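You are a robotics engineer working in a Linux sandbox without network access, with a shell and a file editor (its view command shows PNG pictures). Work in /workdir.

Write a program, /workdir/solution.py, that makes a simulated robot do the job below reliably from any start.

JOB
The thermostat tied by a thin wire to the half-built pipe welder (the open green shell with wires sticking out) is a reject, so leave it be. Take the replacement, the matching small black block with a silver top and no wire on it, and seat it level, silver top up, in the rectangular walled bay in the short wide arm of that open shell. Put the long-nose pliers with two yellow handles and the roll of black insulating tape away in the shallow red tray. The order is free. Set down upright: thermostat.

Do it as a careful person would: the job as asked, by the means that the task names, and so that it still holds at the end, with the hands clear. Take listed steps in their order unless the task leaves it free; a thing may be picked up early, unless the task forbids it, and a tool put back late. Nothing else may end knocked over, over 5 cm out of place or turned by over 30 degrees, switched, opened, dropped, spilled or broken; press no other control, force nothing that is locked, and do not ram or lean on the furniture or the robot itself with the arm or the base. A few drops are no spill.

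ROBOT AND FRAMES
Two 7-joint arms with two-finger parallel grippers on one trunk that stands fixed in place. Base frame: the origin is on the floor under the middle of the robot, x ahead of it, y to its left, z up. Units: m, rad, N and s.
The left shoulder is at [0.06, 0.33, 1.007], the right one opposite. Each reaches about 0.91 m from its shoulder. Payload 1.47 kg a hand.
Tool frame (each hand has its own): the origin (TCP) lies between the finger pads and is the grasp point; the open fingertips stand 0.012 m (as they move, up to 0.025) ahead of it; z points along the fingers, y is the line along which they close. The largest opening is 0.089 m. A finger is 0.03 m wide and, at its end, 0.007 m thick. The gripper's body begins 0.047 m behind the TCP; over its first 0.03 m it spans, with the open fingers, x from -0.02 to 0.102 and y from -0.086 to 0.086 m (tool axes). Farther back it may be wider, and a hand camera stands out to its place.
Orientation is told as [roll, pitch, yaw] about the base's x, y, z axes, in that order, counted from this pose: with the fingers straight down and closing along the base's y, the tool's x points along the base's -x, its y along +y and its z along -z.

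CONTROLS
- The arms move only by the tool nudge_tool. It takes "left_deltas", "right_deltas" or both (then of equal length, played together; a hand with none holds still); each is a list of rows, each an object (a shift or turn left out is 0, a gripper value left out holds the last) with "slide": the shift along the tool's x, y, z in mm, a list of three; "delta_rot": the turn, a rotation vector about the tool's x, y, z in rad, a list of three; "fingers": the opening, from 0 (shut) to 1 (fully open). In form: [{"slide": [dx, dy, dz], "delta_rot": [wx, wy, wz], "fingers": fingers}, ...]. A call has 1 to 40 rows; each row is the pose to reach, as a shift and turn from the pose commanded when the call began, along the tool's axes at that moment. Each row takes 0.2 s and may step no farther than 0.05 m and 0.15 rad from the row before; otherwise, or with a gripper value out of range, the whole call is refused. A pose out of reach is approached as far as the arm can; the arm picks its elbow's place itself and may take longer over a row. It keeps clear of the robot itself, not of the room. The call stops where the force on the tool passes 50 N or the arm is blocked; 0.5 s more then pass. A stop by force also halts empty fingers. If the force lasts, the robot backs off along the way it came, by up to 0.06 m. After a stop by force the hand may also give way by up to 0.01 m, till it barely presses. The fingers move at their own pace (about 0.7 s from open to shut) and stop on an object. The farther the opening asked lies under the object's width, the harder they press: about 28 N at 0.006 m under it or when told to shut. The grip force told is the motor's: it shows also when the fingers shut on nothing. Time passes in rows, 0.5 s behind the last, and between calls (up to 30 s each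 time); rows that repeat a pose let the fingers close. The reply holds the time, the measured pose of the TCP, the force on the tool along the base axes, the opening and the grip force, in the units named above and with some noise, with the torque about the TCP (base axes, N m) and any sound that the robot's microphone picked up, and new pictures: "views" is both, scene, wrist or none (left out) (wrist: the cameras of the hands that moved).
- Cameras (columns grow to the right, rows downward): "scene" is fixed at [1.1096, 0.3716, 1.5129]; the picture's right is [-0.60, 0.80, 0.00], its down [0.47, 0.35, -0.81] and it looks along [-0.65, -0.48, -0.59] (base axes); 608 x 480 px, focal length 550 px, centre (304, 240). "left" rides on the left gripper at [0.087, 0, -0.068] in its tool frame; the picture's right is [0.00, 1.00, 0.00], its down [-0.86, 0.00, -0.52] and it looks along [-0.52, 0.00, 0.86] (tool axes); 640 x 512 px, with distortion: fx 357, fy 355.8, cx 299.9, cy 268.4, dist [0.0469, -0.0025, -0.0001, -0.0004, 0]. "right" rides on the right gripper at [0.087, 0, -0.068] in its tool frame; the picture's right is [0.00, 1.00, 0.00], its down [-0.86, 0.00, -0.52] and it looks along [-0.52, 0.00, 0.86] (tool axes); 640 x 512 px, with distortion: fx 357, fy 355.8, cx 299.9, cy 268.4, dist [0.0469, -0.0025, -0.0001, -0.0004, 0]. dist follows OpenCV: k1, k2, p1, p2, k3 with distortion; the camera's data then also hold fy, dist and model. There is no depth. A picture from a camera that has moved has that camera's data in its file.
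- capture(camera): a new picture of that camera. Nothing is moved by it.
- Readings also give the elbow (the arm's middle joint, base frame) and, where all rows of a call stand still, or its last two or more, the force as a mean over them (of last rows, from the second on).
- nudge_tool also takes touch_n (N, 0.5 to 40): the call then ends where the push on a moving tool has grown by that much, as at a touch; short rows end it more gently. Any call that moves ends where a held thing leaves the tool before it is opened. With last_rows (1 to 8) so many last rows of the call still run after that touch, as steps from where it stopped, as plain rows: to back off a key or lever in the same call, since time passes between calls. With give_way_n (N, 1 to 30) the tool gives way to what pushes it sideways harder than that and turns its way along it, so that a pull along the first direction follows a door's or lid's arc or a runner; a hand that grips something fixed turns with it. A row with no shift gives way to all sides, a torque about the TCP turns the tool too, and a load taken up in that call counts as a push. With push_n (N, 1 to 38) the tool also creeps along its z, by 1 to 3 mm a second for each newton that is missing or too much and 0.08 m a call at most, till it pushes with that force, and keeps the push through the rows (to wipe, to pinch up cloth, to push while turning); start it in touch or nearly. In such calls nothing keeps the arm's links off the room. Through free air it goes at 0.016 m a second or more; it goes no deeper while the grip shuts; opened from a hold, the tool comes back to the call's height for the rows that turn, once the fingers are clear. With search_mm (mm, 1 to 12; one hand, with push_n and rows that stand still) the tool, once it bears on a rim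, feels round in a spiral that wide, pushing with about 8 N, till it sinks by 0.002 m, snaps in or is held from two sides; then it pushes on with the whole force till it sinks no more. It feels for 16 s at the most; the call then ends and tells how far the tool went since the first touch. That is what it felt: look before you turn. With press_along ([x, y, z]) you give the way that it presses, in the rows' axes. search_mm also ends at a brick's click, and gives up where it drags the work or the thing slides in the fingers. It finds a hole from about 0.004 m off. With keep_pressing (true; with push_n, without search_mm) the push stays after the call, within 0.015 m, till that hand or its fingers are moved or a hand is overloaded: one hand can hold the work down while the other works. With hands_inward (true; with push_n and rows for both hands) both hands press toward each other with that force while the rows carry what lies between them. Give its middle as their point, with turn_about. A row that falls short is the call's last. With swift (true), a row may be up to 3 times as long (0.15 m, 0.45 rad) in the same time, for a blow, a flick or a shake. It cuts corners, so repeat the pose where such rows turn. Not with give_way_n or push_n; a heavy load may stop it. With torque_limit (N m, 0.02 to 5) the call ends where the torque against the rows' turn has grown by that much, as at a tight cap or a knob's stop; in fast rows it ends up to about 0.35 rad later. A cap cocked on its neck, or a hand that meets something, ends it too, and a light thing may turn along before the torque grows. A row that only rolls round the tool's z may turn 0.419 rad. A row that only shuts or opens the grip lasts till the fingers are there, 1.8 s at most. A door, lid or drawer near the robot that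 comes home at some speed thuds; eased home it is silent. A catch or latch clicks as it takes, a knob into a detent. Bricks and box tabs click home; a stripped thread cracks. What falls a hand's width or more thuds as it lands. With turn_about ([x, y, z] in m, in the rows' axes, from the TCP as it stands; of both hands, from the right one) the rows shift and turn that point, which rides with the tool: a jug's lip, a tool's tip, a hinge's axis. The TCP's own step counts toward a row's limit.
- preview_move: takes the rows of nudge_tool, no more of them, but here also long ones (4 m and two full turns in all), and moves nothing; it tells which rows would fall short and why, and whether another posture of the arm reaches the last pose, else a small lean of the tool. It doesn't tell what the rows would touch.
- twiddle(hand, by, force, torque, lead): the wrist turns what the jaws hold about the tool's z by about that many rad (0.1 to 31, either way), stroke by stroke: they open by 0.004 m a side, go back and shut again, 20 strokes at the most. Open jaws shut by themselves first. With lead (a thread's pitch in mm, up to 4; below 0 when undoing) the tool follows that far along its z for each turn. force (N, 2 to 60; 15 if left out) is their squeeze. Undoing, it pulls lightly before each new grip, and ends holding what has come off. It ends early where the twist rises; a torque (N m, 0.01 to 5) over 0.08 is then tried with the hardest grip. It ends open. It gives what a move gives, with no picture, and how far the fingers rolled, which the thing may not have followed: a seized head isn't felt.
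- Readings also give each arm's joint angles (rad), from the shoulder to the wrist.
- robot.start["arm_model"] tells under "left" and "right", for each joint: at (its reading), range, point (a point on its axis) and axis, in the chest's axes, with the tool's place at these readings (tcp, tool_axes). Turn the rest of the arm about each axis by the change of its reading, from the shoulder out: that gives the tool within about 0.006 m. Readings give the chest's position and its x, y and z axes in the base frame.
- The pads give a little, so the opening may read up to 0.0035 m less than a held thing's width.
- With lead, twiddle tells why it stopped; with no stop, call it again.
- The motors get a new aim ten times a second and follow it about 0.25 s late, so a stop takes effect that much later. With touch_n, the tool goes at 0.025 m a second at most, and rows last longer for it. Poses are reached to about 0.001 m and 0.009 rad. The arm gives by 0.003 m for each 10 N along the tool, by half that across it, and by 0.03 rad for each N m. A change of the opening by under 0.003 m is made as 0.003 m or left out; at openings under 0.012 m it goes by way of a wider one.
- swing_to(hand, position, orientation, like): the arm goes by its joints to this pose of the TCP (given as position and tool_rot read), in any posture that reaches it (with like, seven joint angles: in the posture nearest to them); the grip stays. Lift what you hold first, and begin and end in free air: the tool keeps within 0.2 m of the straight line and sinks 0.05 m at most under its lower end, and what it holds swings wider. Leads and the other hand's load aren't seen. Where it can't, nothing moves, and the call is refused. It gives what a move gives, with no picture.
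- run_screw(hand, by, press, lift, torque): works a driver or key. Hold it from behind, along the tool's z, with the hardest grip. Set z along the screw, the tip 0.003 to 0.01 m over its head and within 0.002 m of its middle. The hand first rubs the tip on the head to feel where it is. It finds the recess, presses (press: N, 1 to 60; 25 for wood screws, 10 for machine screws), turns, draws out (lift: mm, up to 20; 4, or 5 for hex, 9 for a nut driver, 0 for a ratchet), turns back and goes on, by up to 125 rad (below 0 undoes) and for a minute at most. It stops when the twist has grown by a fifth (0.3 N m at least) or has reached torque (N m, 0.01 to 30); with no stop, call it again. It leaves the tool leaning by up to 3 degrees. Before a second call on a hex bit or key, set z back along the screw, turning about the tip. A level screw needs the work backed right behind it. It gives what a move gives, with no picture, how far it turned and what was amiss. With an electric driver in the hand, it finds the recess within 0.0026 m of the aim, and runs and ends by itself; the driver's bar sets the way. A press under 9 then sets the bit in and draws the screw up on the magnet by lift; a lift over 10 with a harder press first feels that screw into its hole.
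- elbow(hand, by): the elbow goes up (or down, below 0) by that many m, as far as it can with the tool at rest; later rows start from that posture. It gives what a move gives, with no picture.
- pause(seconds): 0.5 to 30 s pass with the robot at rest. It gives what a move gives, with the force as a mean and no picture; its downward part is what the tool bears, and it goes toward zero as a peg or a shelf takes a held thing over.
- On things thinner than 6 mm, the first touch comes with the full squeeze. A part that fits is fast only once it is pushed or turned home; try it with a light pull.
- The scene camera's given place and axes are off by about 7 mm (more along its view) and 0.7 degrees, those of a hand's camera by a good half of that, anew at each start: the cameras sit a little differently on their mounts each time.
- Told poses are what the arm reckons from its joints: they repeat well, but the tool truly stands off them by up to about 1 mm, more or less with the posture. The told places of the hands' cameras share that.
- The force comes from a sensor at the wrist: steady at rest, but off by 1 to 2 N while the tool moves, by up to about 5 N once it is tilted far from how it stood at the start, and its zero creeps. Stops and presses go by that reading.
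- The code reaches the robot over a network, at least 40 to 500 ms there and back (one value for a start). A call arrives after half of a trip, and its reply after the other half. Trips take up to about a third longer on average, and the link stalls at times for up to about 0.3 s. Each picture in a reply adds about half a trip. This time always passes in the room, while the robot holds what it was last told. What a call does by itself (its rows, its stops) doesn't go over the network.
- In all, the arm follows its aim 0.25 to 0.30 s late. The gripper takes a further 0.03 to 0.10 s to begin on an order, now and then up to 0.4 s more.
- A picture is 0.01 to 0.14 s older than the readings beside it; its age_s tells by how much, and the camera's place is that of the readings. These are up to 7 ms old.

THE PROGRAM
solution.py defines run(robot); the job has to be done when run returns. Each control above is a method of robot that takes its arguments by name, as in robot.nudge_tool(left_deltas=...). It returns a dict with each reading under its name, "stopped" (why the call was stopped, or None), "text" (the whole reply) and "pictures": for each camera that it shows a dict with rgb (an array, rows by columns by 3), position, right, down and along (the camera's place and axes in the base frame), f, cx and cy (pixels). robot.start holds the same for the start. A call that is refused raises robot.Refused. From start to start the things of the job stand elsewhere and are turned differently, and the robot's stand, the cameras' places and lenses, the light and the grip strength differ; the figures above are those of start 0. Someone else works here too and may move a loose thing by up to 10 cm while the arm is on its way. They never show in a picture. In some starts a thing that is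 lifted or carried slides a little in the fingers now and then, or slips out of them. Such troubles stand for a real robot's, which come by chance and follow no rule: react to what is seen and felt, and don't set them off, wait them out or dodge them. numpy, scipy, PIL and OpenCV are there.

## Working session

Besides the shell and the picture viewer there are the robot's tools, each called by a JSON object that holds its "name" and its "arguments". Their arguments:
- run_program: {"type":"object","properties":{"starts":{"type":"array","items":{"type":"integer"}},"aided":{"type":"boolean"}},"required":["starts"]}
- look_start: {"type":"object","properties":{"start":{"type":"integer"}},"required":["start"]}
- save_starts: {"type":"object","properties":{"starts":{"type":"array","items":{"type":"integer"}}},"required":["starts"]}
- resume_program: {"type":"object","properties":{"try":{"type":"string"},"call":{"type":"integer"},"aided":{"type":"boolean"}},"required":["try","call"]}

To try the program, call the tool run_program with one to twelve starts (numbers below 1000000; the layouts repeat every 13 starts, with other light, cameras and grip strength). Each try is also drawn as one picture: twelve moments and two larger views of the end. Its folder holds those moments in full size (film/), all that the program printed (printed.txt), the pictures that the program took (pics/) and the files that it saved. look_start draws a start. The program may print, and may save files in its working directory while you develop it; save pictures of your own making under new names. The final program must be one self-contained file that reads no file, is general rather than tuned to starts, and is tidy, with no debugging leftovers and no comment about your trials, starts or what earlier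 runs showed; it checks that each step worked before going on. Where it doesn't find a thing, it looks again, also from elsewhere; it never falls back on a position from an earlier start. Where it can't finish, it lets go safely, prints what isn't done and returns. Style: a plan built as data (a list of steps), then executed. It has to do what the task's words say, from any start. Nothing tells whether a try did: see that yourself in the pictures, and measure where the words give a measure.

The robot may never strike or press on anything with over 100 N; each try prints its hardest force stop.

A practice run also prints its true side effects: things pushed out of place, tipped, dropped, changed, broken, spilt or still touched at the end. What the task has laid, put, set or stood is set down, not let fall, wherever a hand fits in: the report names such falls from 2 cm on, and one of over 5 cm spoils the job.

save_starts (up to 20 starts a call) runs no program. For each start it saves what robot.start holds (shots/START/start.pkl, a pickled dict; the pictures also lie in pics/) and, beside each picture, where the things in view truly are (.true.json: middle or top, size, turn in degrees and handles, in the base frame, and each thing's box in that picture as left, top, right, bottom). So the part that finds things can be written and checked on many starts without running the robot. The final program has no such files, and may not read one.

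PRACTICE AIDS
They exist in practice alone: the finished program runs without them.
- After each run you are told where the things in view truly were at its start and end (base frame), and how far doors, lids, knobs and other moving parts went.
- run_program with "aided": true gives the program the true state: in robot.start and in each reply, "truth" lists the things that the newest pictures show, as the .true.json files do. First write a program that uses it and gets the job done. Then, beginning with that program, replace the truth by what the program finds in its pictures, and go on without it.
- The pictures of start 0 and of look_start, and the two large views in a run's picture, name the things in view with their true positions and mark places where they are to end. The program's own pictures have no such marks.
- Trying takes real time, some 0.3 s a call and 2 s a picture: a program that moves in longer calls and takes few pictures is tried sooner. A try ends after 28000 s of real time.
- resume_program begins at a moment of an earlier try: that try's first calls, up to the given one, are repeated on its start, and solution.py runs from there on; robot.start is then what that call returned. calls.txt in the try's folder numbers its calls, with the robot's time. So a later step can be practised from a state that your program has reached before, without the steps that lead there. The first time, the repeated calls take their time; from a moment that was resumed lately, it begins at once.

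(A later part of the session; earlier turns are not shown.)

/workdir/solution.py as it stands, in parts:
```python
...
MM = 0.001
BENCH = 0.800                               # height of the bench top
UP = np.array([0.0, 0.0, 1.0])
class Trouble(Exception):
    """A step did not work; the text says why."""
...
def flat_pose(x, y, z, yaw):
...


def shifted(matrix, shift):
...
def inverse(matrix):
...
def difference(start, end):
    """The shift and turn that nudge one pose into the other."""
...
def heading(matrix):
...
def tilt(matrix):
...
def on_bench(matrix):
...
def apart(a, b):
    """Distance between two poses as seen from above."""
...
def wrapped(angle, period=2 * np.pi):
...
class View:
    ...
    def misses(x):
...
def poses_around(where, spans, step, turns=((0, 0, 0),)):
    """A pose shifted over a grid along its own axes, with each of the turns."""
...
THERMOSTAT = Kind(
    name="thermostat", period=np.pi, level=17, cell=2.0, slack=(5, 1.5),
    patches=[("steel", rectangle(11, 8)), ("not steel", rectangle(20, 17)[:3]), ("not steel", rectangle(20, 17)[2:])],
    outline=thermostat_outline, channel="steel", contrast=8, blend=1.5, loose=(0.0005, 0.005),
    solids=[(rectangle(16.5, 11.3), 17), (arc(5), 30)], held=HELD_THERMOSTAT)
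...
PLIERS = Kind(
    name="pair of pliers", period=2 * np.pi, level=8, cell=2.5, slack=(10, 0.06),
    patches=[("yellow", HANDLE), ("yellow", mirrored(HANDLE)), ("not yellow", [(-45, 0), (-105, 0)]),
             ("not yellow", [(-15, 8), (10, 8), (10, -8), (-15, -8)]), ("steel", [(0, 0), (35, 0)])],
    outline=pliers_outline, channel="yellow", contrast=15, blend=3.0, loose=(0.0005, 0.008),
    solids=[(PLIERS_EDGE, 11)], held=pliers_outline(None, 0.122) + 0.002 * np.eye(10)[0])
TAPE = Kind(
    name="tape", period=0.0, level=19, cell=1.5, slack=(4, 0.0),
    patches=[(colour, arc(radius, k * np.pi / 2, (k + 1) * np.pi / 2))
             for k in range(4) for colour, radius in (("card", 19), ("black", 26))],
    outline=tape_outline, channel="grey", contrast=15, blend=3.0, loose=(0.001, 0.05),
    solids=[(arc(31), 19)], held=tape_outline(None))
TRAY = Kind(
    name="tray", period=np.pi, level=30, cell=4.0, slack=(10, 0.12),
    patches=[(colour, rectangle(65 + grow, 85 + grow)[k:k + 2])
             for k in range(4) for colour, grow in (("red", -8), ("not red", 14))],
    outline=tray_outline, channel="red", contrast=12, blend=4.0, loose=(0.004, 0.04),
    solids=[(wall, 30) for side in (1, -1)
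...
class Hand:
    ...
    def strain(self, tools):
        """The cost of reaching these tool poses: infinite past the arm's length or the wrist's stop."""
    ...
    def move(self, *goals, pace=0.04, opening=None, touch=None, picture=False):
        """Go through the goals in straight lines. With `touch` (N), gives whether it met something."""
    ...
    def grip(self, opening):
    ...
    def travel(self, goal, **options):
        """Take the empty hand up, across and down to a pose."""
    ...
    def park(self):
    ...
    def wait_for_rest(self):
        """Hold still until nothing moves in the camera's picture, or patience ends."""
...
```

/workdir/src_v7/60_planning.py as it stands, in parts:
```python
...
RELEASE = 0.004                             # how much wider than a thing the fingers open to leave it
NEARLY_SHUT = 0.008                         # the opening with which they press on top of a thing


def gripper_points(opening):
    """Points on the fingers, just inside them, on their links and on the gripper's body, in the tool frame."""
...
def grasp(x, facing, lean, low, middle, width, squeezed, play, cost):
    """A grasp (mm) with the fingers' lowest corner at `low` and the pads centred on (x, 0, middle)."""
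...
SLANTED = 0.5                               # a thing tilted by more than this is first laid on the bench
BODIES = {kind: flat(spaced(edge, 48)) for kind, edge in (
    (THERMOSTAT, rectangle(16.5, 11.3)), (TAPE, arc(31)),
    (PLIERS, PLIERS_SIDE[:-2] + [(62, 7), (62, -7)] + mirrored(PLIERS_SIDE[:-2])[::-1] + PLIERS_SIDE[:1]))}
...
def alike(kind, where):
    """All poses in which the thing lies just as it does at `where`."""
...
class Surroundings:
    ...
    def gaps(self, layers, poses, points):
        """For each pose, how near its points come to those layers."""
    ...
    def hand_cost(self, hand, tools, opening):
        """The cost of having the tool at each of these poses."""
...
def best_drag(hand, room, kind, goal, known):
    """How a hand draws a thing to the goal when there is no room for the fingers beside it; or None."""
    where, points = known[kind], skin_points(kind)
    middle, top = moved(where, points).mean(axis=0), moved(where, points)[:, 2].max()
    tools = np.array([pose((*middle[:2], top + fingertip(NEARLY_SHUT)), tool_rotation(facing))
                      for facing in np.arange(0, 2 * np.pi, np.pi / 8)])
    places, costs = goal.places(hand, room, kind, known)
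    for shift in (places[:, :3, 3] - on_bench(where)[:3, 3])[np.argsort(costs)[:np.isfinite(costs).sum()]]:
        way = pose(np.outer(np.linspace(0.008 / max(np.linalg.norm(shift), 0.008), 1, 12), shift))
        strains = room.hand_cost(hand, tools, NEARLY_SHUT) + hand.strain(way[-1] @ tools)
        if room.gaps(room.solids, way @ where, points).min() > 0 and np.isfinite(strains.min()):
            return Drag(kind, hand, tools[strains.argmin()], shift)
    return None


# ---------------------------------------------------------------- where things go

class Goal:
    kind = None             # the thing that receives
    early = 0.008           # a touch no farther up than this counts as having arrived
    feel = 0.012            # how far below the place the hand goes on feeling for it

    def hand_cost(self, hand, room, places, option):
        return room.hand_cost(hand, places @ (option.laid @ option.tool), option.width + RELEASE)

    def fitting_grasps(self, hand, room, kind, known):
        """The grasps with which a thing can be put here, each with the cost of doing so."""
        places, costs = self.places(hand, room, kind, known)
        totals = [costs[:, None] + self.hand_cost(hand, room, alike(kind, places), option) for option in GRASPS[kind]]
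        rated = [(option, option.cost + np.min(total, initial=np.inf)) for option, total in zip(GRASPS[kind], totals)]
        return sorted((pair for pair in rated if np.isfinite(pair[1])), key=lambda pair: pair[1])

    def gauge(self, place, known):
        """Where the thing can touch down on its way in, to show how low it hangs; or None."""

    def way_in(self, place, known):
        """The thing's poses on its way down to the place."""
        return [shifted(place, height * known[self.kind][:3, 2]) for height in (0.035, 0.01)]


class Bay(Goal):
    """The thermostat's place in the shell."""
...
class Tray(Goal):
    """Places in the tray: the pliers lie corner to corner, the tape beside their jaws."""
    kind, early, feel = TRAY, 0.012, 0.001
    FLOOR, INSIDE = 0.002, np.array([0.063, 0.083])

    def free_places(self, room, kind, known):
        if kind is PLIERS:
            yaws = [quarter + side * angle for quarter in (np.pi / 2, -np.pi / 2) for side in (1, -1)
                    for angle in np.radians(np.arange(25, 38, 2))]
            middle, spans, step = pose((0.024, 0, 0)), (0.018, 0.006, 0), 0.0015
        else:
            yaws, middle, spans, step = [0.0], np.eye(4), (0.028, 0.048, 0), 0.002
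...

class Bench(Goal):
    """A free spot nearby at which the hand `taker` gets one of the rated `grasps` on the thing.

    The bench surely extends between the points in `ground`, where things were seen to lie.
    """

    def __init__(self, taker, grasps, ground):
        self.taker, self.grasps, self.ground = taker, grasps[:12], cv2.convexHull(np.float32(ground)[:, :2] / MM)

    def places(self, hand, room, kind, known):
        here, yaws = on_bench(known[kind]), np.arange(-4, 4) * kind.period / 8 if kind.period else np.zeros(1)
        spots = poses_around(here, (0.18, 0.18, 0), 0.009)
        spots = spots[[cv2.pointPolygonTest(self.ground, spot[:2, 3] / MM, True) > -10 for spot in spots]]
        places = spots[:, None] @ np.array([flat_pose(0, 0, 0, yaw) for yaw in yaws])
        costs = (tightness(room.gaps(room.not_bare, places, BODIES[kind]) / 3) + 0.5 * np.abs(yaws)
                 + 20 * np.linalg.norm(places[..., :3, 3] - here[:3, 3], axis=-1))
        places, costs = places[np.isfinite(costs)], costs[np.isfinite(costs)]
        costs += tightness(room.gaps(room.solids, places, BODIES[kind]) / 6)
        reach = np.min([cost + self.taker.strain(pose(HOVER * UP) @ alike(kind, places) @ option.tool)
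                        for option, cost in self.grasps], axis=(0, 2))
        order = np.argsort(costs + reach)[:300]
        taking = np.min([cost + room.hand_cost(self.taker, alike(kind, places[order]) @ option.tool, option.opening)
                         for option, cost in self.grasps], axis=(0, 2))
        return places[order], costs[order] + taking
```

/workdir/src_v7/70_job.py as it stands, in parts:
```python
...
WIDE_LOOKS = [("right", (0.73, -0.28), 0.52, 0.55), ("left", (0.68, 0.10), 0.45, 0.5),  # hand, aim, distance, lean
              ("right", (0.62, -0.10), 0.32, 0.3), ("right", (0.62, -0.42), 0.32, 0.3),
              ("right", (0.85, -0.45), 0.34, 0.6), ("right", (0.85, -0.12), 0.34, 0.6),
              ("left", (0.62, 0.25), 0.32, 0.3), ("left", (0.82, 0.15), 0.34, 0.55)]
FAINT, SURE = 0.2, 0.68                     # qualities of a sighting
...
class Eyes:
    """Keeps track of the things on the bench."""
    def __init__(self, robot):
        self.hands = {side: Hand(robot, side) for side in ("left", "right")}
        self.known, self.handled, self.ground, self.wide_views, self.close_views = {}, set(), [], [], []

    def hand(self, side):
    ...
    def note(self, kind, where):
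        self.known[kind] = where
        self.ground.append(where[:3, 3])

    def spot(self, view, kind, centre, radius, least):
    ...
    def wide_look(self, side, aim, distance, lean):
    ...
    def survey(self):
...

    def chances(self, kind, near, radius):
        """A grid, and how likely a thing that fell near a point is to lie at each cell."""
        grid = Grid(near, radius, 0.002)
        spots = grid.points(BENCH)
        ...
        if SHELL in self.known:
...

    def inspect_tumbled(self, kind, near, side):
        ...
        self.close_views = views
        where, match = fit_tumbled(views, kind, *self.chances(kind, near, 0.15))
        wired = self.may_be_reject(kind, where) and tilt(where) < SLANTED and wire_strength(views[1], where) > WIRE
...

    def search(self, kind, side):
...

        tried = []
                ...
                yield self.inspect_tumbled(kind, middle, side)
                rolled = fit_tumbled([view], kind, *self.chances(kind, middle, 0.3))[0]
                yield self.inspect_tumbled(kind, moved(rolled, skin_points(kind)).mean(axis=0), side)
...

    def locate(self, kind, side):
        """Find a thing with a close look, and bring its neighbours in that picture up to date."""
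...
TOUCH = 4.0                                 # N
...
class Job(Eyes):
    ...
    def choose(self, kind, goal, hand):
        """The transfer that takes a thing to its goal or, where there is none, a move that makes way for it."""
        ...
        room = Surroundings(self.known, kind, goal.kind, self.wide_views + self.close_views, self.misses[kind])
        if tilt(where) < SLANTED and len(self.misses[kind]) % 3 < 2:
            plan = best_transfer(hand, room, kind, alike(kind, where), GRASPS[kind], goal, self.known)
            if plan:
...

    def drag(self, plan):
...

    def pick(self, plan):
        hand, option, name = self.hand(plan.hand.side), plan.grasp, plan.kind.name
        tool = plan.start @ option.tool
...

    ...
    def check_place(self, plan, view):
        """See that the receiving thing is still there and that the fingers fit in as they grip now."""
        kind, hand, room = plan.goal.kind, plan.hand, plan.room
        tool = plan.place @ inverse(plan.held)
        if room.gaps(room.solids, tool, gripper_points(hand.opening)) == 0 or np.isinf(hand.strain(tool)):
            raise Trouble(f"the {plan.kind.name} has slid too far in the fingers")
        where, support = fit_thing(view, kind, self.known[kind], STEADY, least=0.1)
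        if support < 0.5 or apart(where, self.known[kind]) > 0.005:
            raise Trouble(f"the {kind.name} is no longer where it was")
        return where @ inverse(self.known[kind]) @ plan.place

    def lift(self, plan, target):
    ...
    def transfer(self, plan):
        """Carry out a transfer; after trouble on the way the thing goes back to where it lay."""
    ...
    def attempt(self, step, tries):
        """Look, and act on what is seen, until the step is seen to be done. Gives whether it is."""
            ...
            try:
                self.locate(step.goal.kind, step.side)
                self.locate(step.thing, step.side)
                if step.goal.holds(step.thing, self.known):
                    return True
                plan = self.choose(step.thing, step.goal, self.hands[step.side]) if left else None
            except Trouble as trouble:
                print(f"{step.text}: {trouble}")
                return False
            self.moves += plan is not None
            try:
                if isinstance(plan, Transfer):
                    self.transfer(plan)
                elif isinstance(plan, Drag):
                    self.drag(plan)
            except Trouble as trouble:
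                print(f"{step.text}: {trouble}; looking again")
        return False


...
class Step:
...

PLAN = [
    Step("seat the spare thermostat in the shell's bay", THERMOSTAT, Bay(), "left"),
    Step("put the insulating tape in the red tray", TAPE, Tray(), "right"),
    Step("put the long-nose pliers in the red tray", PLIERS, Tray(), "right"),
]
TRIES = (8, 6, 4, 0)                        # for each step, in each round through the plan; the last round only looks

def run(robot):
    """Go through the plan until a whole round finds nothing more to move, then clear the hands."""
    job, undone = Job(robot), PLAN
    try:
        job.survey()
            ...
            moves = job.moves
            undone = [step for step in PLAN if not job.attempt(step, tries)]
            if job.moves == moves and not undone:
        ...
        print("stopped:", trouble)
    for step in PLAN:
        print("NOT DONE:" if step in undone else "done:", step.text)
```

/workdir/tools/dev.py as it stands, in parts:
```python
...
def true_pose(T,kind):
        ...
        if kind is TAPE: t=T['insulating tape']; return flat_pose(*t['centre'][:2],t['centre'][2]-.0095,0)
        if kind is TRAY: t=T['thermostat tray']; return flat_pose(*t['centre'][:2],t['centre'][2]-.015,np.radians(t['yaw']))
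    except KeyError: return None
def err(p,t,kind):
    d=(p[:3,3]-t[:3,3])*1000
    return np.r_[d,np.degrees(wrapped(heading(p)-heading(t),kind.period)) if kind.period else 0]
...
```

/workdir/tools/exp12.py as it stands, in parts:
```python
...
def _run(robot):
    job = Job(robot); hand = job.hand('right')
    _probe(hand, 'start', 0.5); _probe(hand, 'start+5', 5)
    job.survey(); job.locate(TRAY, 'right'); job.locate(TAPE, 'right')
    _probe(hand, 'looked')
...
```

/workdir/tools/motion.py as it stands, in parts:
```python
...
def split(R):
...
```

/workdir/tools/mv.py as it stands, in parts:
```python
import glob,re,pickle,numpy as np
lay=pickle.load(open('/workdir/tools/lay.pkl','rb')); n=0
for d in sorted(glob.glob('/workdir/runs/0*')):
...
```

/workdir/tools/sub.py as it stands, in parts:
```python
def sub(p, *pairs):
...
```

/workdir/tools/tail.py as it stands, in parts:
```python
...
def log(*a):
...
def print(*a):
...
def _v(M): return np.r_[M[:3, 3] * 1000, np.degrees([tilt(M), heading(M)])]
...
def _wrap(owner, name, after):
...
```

View /workdir/view/a.png

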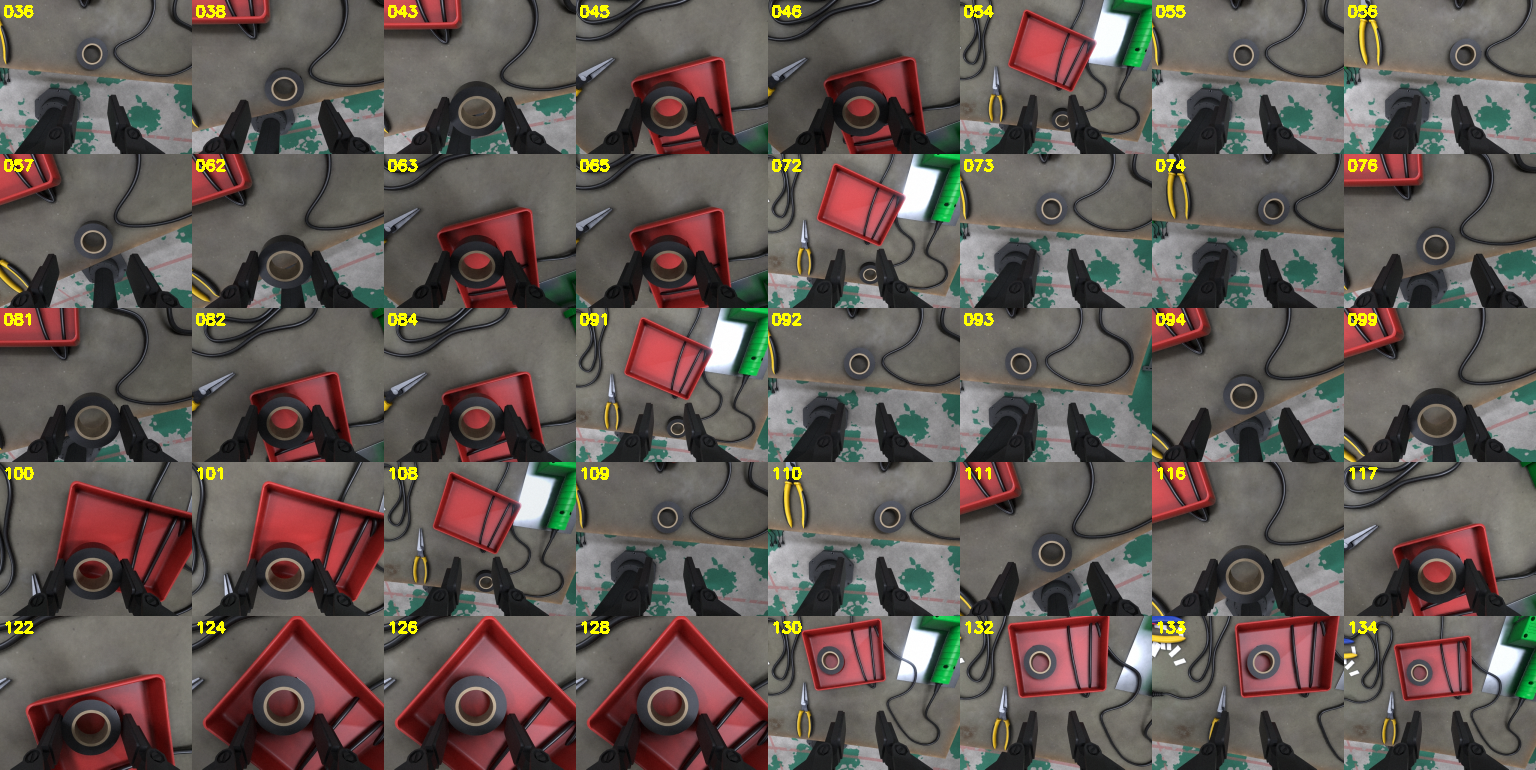

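```bash
cd /workdir; cat tools/tail.py; grep -n -i -B12 -A3 "slid too far" runs/042_start412/log.txt | cut -c1-220; cat tools/exp10.py
```

```text
# ======== DEV TAIL
from collections import Counter
import pickle as _pk, time as _tm, traceback as _tb
_LOG = open('log.txt', 'w')
_TRUTH, _REC = {}, []
def log(*a):
    _LOG.write(' '.join(str(x) for x in a) + '\n'); _LOG.flush()
_print = print
def print(*a):
    log('PRINT', *a); _print(*a)
np.set_printoptions(precision=1, suppress=True, linewidth=200)
def _v(M): return np.r_[M[:3, 3] * 1000, np.degrees([tilt(M), heading(M)])]
_NAMES = {THERMOSTAT: 'spare thermostat', SHELL: 'thermostat bay of the half-built welder', PLIERS: 'long-nose pliers', TAPE: 'insulating tape', TRAY: 'thermostat tray'}
def _t(kind):
    t = _TRUTH.get(_NAMES[kind])
    if not t: return ''
    extra = _TRUTH.get('long-nose pliers moving arm', {}).get('pivot') if kind is PLIERS else t.get('foot_top_z')
    return f"TRUE {t.get('centre', t.get('top'))} yaw {t.get('yaw')} tilt {t.get('tilt')} {extra}"
class _Robot:
    def __init__(s, r): s.r, s.start, s.Refused, s.n = r, r.start, r.Refused, 0
    def __getattr__(s, name):
        def call(**k):
            r = getattr(s.r, name)(**k); s.n += 1
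            for t in r.get('truth', []): _TRUTH[t['name']] = t
            side = k.get('camera') or k.get('hand') or ('left' if 'left_deltas' in k else 'right')
            if side == 'scene': side = 'left'
            if name == 'capture':
                log(f'  #{s.n} capture', side, list(r)); return r
            snd = [l for l in r['text'].split('\n') if 'sound' in l.lower() or 'heard' in l.lower()]
            log(f"  #{s.n} {r['time']} {name[:5]} {side[0]} n={len(k.get(side + '_deltas', []))} {r[side + '_position']} w {r[side + '_gripper_width']} {r[side + '_gripper_force']} F {r[side + '_wrist_force']} q {np.round(r[side + '_joint angles'], 1).tolist()} el {r[side + '_elbow'][2]}", 'touch' if 'touch_n' in k else '', 'PIC' if r['pictures'] else '', (r['stopped'] or '')[:110], *snd)
            _REC.append((s.n, {a: b for a, b in r.items() if a not in ('pictures',)}))
            return r
        return call
def _wrap(owner, name, after):
    f = getattr(owner, name) if not isinstance(owner, dict) else owner[name]
    def g(*a, **k):
        t0 = _tm.process_time()
        try: r = f(*a, **k)
        except Trouble as e:
            log('TROUBLE in', name, e); raise
        after(r, _tm.process_time() - t0, *a, **k); return r
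    setattr(owner, name, g) if not isinstance(owner, dict) else owner.__setitem__(name, g)
_wrap(Eyes, 'spot', lambda r, dt, s, view, kind, centre, radius, *a, **k: log(f'    spot {kind.name} r={radius} {dt:.1f}s', *[f'{x.likeness:.2f}*{x.support:.2f} {_v(x.pose)}' for x in r[:3]]))
_wrap(Eyes, 'locate', lambda r, dt, s, kind, *a, **k: log('LOCATED', kind.name, _v(s.known[kind]), _t(kind)))
def _plan(p, dt, s, *a):
    if isinstance(p, Drag): return log('PLAN DRAG', p.kind.name, _v(p.tool), p.shift * 1e3)
    tool = p.start @ p.grasp.tool
    log(f'PLAN {p.kind.name} {p.hand.side} {type(p.goal).__name__} cost {p.cost:.1f} pads {p.grasp.pads * 1e3} open {p.grasp.opening * 1e3:.0f} lean {np.degrees(np.arctan2(tool[2, 0], -tool[2, 2])):.0f}>{np.degrees(np.arctan2((p.place @ p.grasp.tool)[2, 0], -(p.place @ p.grasp.tool)[2, 2])):.0f} tilt {np.degrees(tilt(p.start)):.0f}>{np.degrees(tilt(p.place)):.0f} start {_v(p.start)} place {_v(p.place)} gaps pick {1e3 * p.room.gaps(p.room.solids, tool, gripper_points(p.grasp.opening)):.1f} place {1e3 * p.room.gaps(p.room.solids, p.place @ p.grasp.tool, gripper_points(p.grasp.width + RELEASE)):.1f} body {1e3 * p.room.gaps(p.room.solids, p.place, BODIES[p.kind]):.1f} {dt:.1f}s')
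_wrap(Job, 'choose', _plan)
def _fit(r, dt, view, kind, start, slack=None, **k):
    if slack: log(f'    refit {kind.name} support {r[1]:.2f} moved {difference(start, r[0]) * 1e3}', _t(kind))
_wrap(globals(), 'fit_thing', _fit)
_wrap(globals(), 'fit_held', lambda r, dt, view, kind, e, pads: log(f'    held {kind.name} support {r[1]:.2f} moved {difference(e @ pose(pads), r[0] @ pose(pads)) * 1e3} at {_v(r[0])} {dt:.1f}s', _t(kind)))
_wrap(globals(), 'camera_mount', lambda r, dt, *a: log(f'    mount {r[1]:.2f} {difference(CAMERA_ON_TOOL, r[0]) * 1e3}'))
_wrap(globals(), 'wire_strength', lambda r, dt, *a: log(f'    wire {r:.2f}'))
_wrap(Job, 'set_down', lambda r, dt, p, place, way: log(f'SET DOWN {p.kind.name} off {difference(place, p.hand.tool @ p.held) * 1e3} tips {moved(inverse(place) @ p.hand.tool, gripper_points(p.hand.opening))[:, 2].min() * 1e3:.1f}'))
Job.set_down = staticmethod(Job.set_down)
_wrap(globals(), 'fit_aslant', lambda r, dt, views, kind, level: log(f'    aslant {kind.name} support {r[1]:.2f} at {_v(r[0])} {dt:.1f}s', _t(kind)))
_wrap(globals(), 'fit_tumbled', lambda r, dt, views, kind, *a: log(f'    TUMBLED {kind.name} match {r[1]:.2f} at {_v(r[0])} {dt:.1f}s', _t(kind)))
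_run = run
def run(robot):
    try: _run(_Robot(robot))
    except Exception:
        log(_tb.format_exc()); raise
    finally: _pk.dump(_REC, open('rec.pkl', 'wb'))
_wrap(View, 'change', lambda r, dt, *a: log(f'    CHANGE {r:.4f}', _t(TRAY)))
60-  #27 111.6 nudge r n=7 [0.5977, -0.2799, 0.8276] w 0.078 0.2 F [-0.5, -0.4, 0.2] q [0.6, 0.3, -0.5, 2.3, -0.6, 0.3, 1.3] el 1.2721 touch  
61-  #28 113.2 nudge r n=1 [0.5971, -0.28, 0.8282] w 0.0603 28.1 F [-0.5, -0.4, 0.4] q [0.6, 0.3, -0.5, 2.3, -0.7, 0.3, 1.3] el 1.272   
62-  #29 115.6 nudge r n=8 [0.597, -0.2799, 0.8784] w 0.0603 27.6 F [-0.7, -0.4, -0.4] q [0.6, 0.2, -0.4, 2.3, -0.6, 0.4, 1.2] el 1.2872  PIC 
63-    held tape support 0.96 moved [ 0.2  0.3 -0.5 -0.1 22.2  0.3] at [ 598.8 -280.5  849.2    1.3  -29.9] 0.1s 
64-  #30 118.9 nudge r n=12 [0.7619, -0.1693, 0.8783] w 0.0603 27.4 F [-0.5, 0.4, -0.4] q [0.2, 0.7, 0.1, 1.5, -0.1, 0.5, 0.0] el 1.204  PIC 
65-    held tape support 0.94 moved [ 0.1 -0.5 -0.4  0.4 40.5 -0.8] at [ 762.4 -170.8  848.7    4.5   15.7] 0.1s 
66-  #31 120.3 nudge r n=2 [0.7618, -0.1694, 0.8794] w 0.0603 28.2 F [-0.5, 0.1, 0.0] q [0.2, 0.7, 0.1, 1.5, -0.1, 0.5, 0.0] el 1.205  PIC 
67-  #32 124.5 nudge r n=17 [0.5963, -0.2794, 0.8787] w 0.0603 27.3 F [-0.2, -0.5, 0.2] q [0.6, 0.2, -0.5, 2.3, -0.7, 0.4, 1.3] el 1.2878   
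68-  #33 127.4 nudge r n=11 [0.5963, -0.279, 0.8367] w 0.0603 27.8 F [-0.7, -0.1, 0.3] q [0.7, 0.3, -0.5, 2.3, -0.8, 0.3, 1.4] el 1.2751 touch  
69-  #34 129.3 nudge r n=6 [0.5967, -0.2786, 0.8298] w 0.0603 28.4 F [-1.5, -1.0, 4.0] q [0.7, 0.3, -0.6, 2.3, -0.8, 0.2, 1.5] el 1.2722 touch  
70-SET DOWN tape off [ 0.5  0.5  0.8  3.2 -2.   0.9] tips 4.4
71-  #35 130.8 nudge r n=1 [0.5964, -0.2785, 0.8297] w 0.0664 0.0 F [-0.5, -0.4, 0.4] q [0.7, 0.3, -0.6, 2.3, -0.8, 0.2, 1.5] el 1.2722   
72:PRINT put the insulating tape in the red tray: the tape has slid too far in the fingers; looking again
73-  #36 132.4 nudge r n=4 [0.5962, -0.2785, 0.8839] w 0.0664 0.0 F [-0.7, -0.3, 0.3] q [0.7, 0.2, -0.5, 2.3, -0.7, 0.4, 1.3] el 1.2889   
74-  #37 134.5 nudge r n=7 [0.7184, -0.2275, 0.9948] w 0.0364 0.1 F [-0.3, 0.2, 0.5] q [0.3, 0.5, -0.2, 1.4, 0.1, 1.0, -0.0] el 1.2468  PIC 
75-    spot tray r=0.03 0.3s 0.97*0.98 [ 777.6 -218.9  804.1    2.7  166. ]

PLAN = PLAN[1:]
TRIES = (6, 0)
def _survey(self):
    look = WIDE_LOOKS[0]
    self.wide_views.append(self.wide_look(*look))
    for kind in (TRAY, PLIERS, TAPE):
        for sighting in self.spot(self.wide_views[-1], kind, look[1], 0.36, SURE)[:1]:
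            self.note(kind, sighting.pose)
Eyes.survey = _survey
```

```bash
cd /workdir; python - <<'E'
import cv2,numpy as np,glob
fs=sorted(glob.glob('runs/044_start448/pics/*_right.png'))
ims=[]
for f in fs[2:10]:
    im=cv2.resize(cv2.imread(f),None,fx=.5,fy=.5,interpolation=cv2.INTER_AREA); cv2.putText(im,f.split('/')[-1][:3],(3,16),0,.5,(0,255,255),2); ims.append(im)
cv2.imwrite('view/a.png',np.vstack([np.hstack(ims[i:i+4]) for i in range(0,8,4)]))
E
cp solution.py tools/final_v7.py; cat tools/trays.py; cat tools/sub.py
```

```text
import sys,re,glob,numpy as np
for d in sorted(glob.glob(f'/workdir/runs/{sys.argv[1]}*')):
    out=[];first=None
    for l in open(d+'/log.txt'):
        if l.startswith('LOCATED tray'):
            v=np.array([float(x) for x in re.search(r'\[(.*?)\]',l).group(1).split()])
            first=v if first is None else first
            s=f'({v[0]-first[0]:.0f},{v[1]-first[1]:.0f},{(v[4]-first[4]+90)%180-90:.0f}d t{v[3]:.0f})'
            if not out or out[-1]!=s: out.append(s)
        elif 'CHANGE' in l: out.append('~%.0f'%(1e3*float(l.split()[1])))
        elif l.startswith('SET DOWN'): out.append(l.split()[2][:2].upper())
        elif 'left the tool' in l and l.startswith('  #'): out.append('X')
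    print(d.split('/')[-1],' '.join(out)[:330])
def sub(p, *pairs):
    p='/workdir/'+p
    s=open(p).read()
    for a,b in pairs:
        assert s.count(a)==1,(p,a,s.count(a))
        s=s.replace(a,b)
    open(p,'w').write(s)
```

View /workdir/view/a.png

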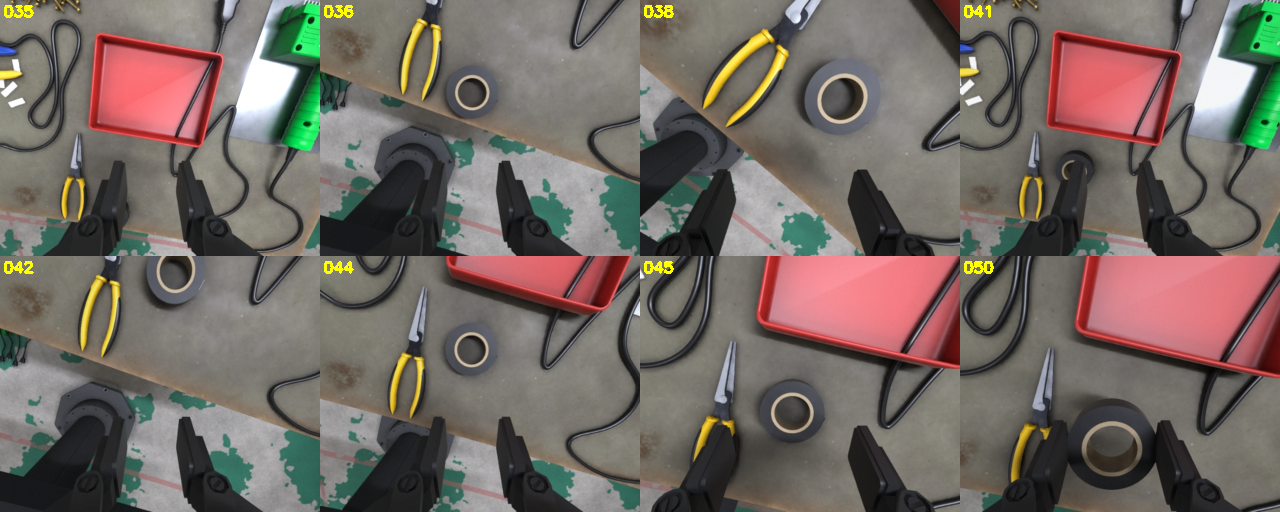

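```bash
cd /workdir; cat > /tmp/e.py <<'E'
import sys; sys.path.insert(0,'/workdir/tools')
from sub import sub
sub('src/60_planning.py',
('''NEARLY_SHUT = 0.008                         # the opening with which they press on top of a thing
''','''NEARLY_SHUT = 0.008                         # the opening with which they press on top of a thing
ASTRIDE = 0.015                             # and that with which they come down on either side of the tray's wall
'''),
('''    return None


# ---------------------------------------------------------------- where things go
''','''    return None


@dataclass(eq=False)
class Slide:
    hand: Hand
    tool: np.ndarray        # with a wall of the tray between the fingers
    shift: np.ndarray       # the tray's move on the bench


def best_slide(hand, room, where, home):
    """How a hand takes the tray, which stands at `where`, by a wall and slides it home."""
    yaw = heading(where) + wrapped(heading(home) - heading(where), TRAY.period)
    shift = flat_pose(*home[:2, 3], BENCH, yaw) @ inverse(on_bench(where))
    walls = [*alike(TRAY, where) @ flat_pose(0, 0.0835, 0, 0), *alike(TRAY, where) @ flat_pose(0.0635, 0, 0, np.pi / 2)]
    options = [grasp(x, facing, lean, 16, 23, 3, 3, 6, abs(x) / 40)
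               for x, facing, lean in product(range(-36, 37, 12), (0, np.pi), (0, 0.15, 0.3, 0.45))]
    tools = np.array([[wall @ option.tool for option in options] for wall in walls])
    costs = room.hand_cost(hand, tools, ASTRIDE) + hand.strain(shift @ tools) + [option.cost for option in options]
    if np.isinf(costs.min()):
        raise Trouble("no wall of the tray can be taken hold of")
    return Slide(hand, tools.reshape(-1, 4, 4)[costs.argmin()], shift)


# ---------------------------------------------------------------- where things go
'''),
('''    feel = 0.012            # how far below the place the hand goes on feeling for it
''','''    feel = 0.012            # how far below the place the hand goes on feeling for it
    leeway = 0.0            # how far the place may be moved to suit the grip
'''),
('''    kind, early, feel = TRAY, 0.012, 0.001
''','''    kind, early, feel, leeway = TRAY, 0.012, 0.001, 0.004
'''),
('''class Bench(Goal):
''','''class Home(Goal):
    """Where the tray was first seen; one that stands on a cord can creep away as it is filled."""
    kind = TRAY

    def __init__(self, first_seen):
        self.first_seen = first_seen

    def holds(self, kind, known):
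        where, home = known[kind], self.first_seen[kind]
        return bool(apart(where, home) < 0.04 and abs(wrapped(heading(where) - heading(home), kind.period)) < 0.42)


class Bench(Goal):
'''))
sub('src/70_job.py',
('''        self.known, self.handled, self.ground, self.wide_views, self.close_views = {}, set(), [], [], []
''','''        self.known, self.first_seen, self.handled, self.ground = {}, {}, set(), []
        self.wide_views, self.close_views = [], []
'''),
('''        self.known[kind] = where
        self.ground.append''','''        self.known[kind] = where
        self.first_seen.setdefault(kind, where)
        self.ground.append'''),
('''    def chances(self, kind, near, radius):''','''    def chances(self, near, radius):'''),
('''*self.chances(kind, near, 0.15)''','''*self.chances(near, 0.15)'''),
('''*self.chances(kind, middle, 0.3)''','''*self.chances(middle, 0.3)'''),
('''        if tilt(where) < SLANTED and len(self.misses[kind]) % 3 < 2:
''','''        if kind is TRAY:
            return best_slide(hand, room, where, self.first_seen[kind])
        if tilt(where) < SLANTED and len(self.misses[kind]) % 3 < 2:
'''),
('''    def pick(self, plan):
''','''    def slide(self, plan):
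        hand = self.hand(plan.hand.side)
        hand.travel(shifted(plan.tool, 0.035 * UP), opening=ASTRIDE)
        if hand.move(plan.tool, pace=0.005, touch=TOUCH):
            raise Trouble("the fingers met something at the tray's wall")
        try:
            hand.grip(0.0)
            hand.move(plan.shift @ plan.tool, pace=0.004, touch=3 * TOUCH)
        finally:
            self.known[TRAY] = hand.tool @ inverse(plan.tool) @ self.known[TRAY]
            hand.grip(ASTRIDE)
        hand.wait_for_rest()

    def pick(self, plan):
'''),
('''        """See that the receiving thing is still there and that the fingers fit in as they grip now."""
        kind, hand, room = plan.goal.kind, plan.hand, plan.room
        tool = plan.place @ inverse(plan.held)
        if room.gaps(room.solids, tool, gripper_points(hand.opening)) == 0 or np.isinf(hand.strain(tool)):
            raise Trouble(f"the {plan.kind.name} has slid too far in the fingers")
''','''        """See that the receiving thing is still there. Gives the nearest place at which the present grip fits in."""
        kind, hand, room = plan.goal.kind, plan.hand, plan.room
        places = poses_around(plan.place, (plan.goal.leeway, plan.goal.leeway, 0), MM)
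        tools = places @ inverse(plan.held)
        fits = (np.isfinite(hand.strain(tools)) & (room.gaps(room.solids, tools, gripper_points(hand.opening)) > 0)
                & (room.gaps(room.solids, places, BODIES[plan.kind]) > 0))
        if not fits.any():
            raise Trouble(f"the {plan.kind.name} does not fit in as it sits in the fingers")
'''),
('''        return where @ inverse(self.known[kind]) @ plan.place
''','''        return where @ inverse(self.known[kind]) @ min(places[fits], key=lambda place: apart(place, plan.place))
'''),
('''                self.locate(step.goal.kind, step.side)
                self.locate(step.thing, step.side)
                if step.goal.holds(step.thing, self.known):
                    return True
                plan = self.choose(step.thing, step.goal, self.hands[step.side]) if left else None
            except Trouble as trouble:
                print(f"{step.text}: {trouble}")
                return False
            self.moves += plan is not None
            try:
                if isinstance(plan, Transfer):
                    self.transfer(plan)
                elif isinstance(plan, Drag):
                    self.drag(plan)
            except Trouble as trouble:
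                print(f"{step.text}: {trouble}; looking again")
        return False
''','''                for kind in dict.fromkeys((step.goal.kind, step.thing)):
                    self.locate(kind, step.side)
                done = step.goal.holds(step.thing, self.known)
                if done or not left:
                    return done
                plan = self.choose(step.thing, step.goal, self.hands[step.side])
            except Trouble as trouble:
                print(f"{step.text}: {trouble}")
                return False
            self.moves += 1
            try:
                {Transfer: self.transfer, Drag: self.drag, Slide: self.slide}[type(plan)](plan)
            except Trouble as trouble:
                print(f"{step.text}: {trouble}; looking again")
'''),
('''PLAN = [
    Step("seat the spare thermostat in the shell's bay", THERMOSTAT, Bay(), "left"),
    Step("put the insulating tape in the red tray", TAPE, Tray(), "right"),
    Step("put the long-nose pliers in the red tray", PLIERS, Tray(), "right"),
]
TRIES =''','''def make_plan(first_seen):
    return [
        Step("seat the spare thermostat in the shell's bay", THERMOSTAT, Bay(), "left"),
        Step("put the insulating tape in the red tray", TAPE, Tray(), "right"),
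        Step("put the long-nose pliers in the red tray", PLIERS, Tray(), "right"),
        Step("leave the red tray where it stood", TRAY, Home(first_seen), "right"),
    ]


TRIES ='''),
('''    job, undone = Job(robot), PLAN
''','''    job = Job(robot)
    undone = plan = make_plan(job.first_seen)
'''),
('''[step for step in PLAN if not''','''[step for step in plan if not'''),
('''    for step in PLAN:''','''    for step in plan:'''))
sub('tools/tail.py',
('''    if isinstance(p, Drag):''','''    if isinstance(p, Slide): return log('PLAN SLIDE', _v(p.tool), '->', _v(p.shift @ p.tool), f'gap {dt:.1f}s')
    if isinstance(p, Drag):'''),
('''_run = run''','''_wrap(Job, 'check_place', lambda r, dt, s, p, view: log(f'    PLACE moved {difference(p.place, r) * 1e3}'))
_run = run'''))
E
python /tmp/e.py
cat > tools/exp10.py <<'E'

_make = make_plan
def make_plan(first): return _make(first)[1:]
TRIES = (6, 3, 0)
def _survey(self):
    look = WIDE_LOOKS[0]
    self.wide_views.append(self.wide_look(*look))
    for kind in (TRAY, PLIERS, TAPE):
        for sighting in self.spot(self.wide_views[-1], kind, look[1], 0.36, SURE)[:1]:
            self.note(kind, sighting.pose)
Eyes.survey = _survey
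E
cat > tools/exp11.py <<'E'

def _run(robot):
    job = Job(robot); job.survey(); plan = make_plan(job.first_seen)
    for step in plan[:2]: print(step.text, job.attempt(step, 6))
    home = job.first_seen[TRAY]
    sign = 1 if int(home[1, 3] * 1e4) % 2 else -1
    job.first_seen[TRAY] = shifted(home, (-0.02 * sign, 0.045, 0)) @ flat_pose(0, 0, 0, sign * 0.5)
    print('away', job.attempt(plan[2], 2))
    job.first_seen[TRAY] = home
    print('home', job.attempt(plan[2], 3))
    for step in plan[:2]: print(step.text, job.attempt(step, 0))
    job.hands['right'].park()
E
cat src/*.py tools/tail.py tools/exp10.py tools/exp11.py > solution.py; python -m py_compile solution.py; awk 'length>120{print FILENAME": "FNR}' src/*.py
```

```text
(no output)
```

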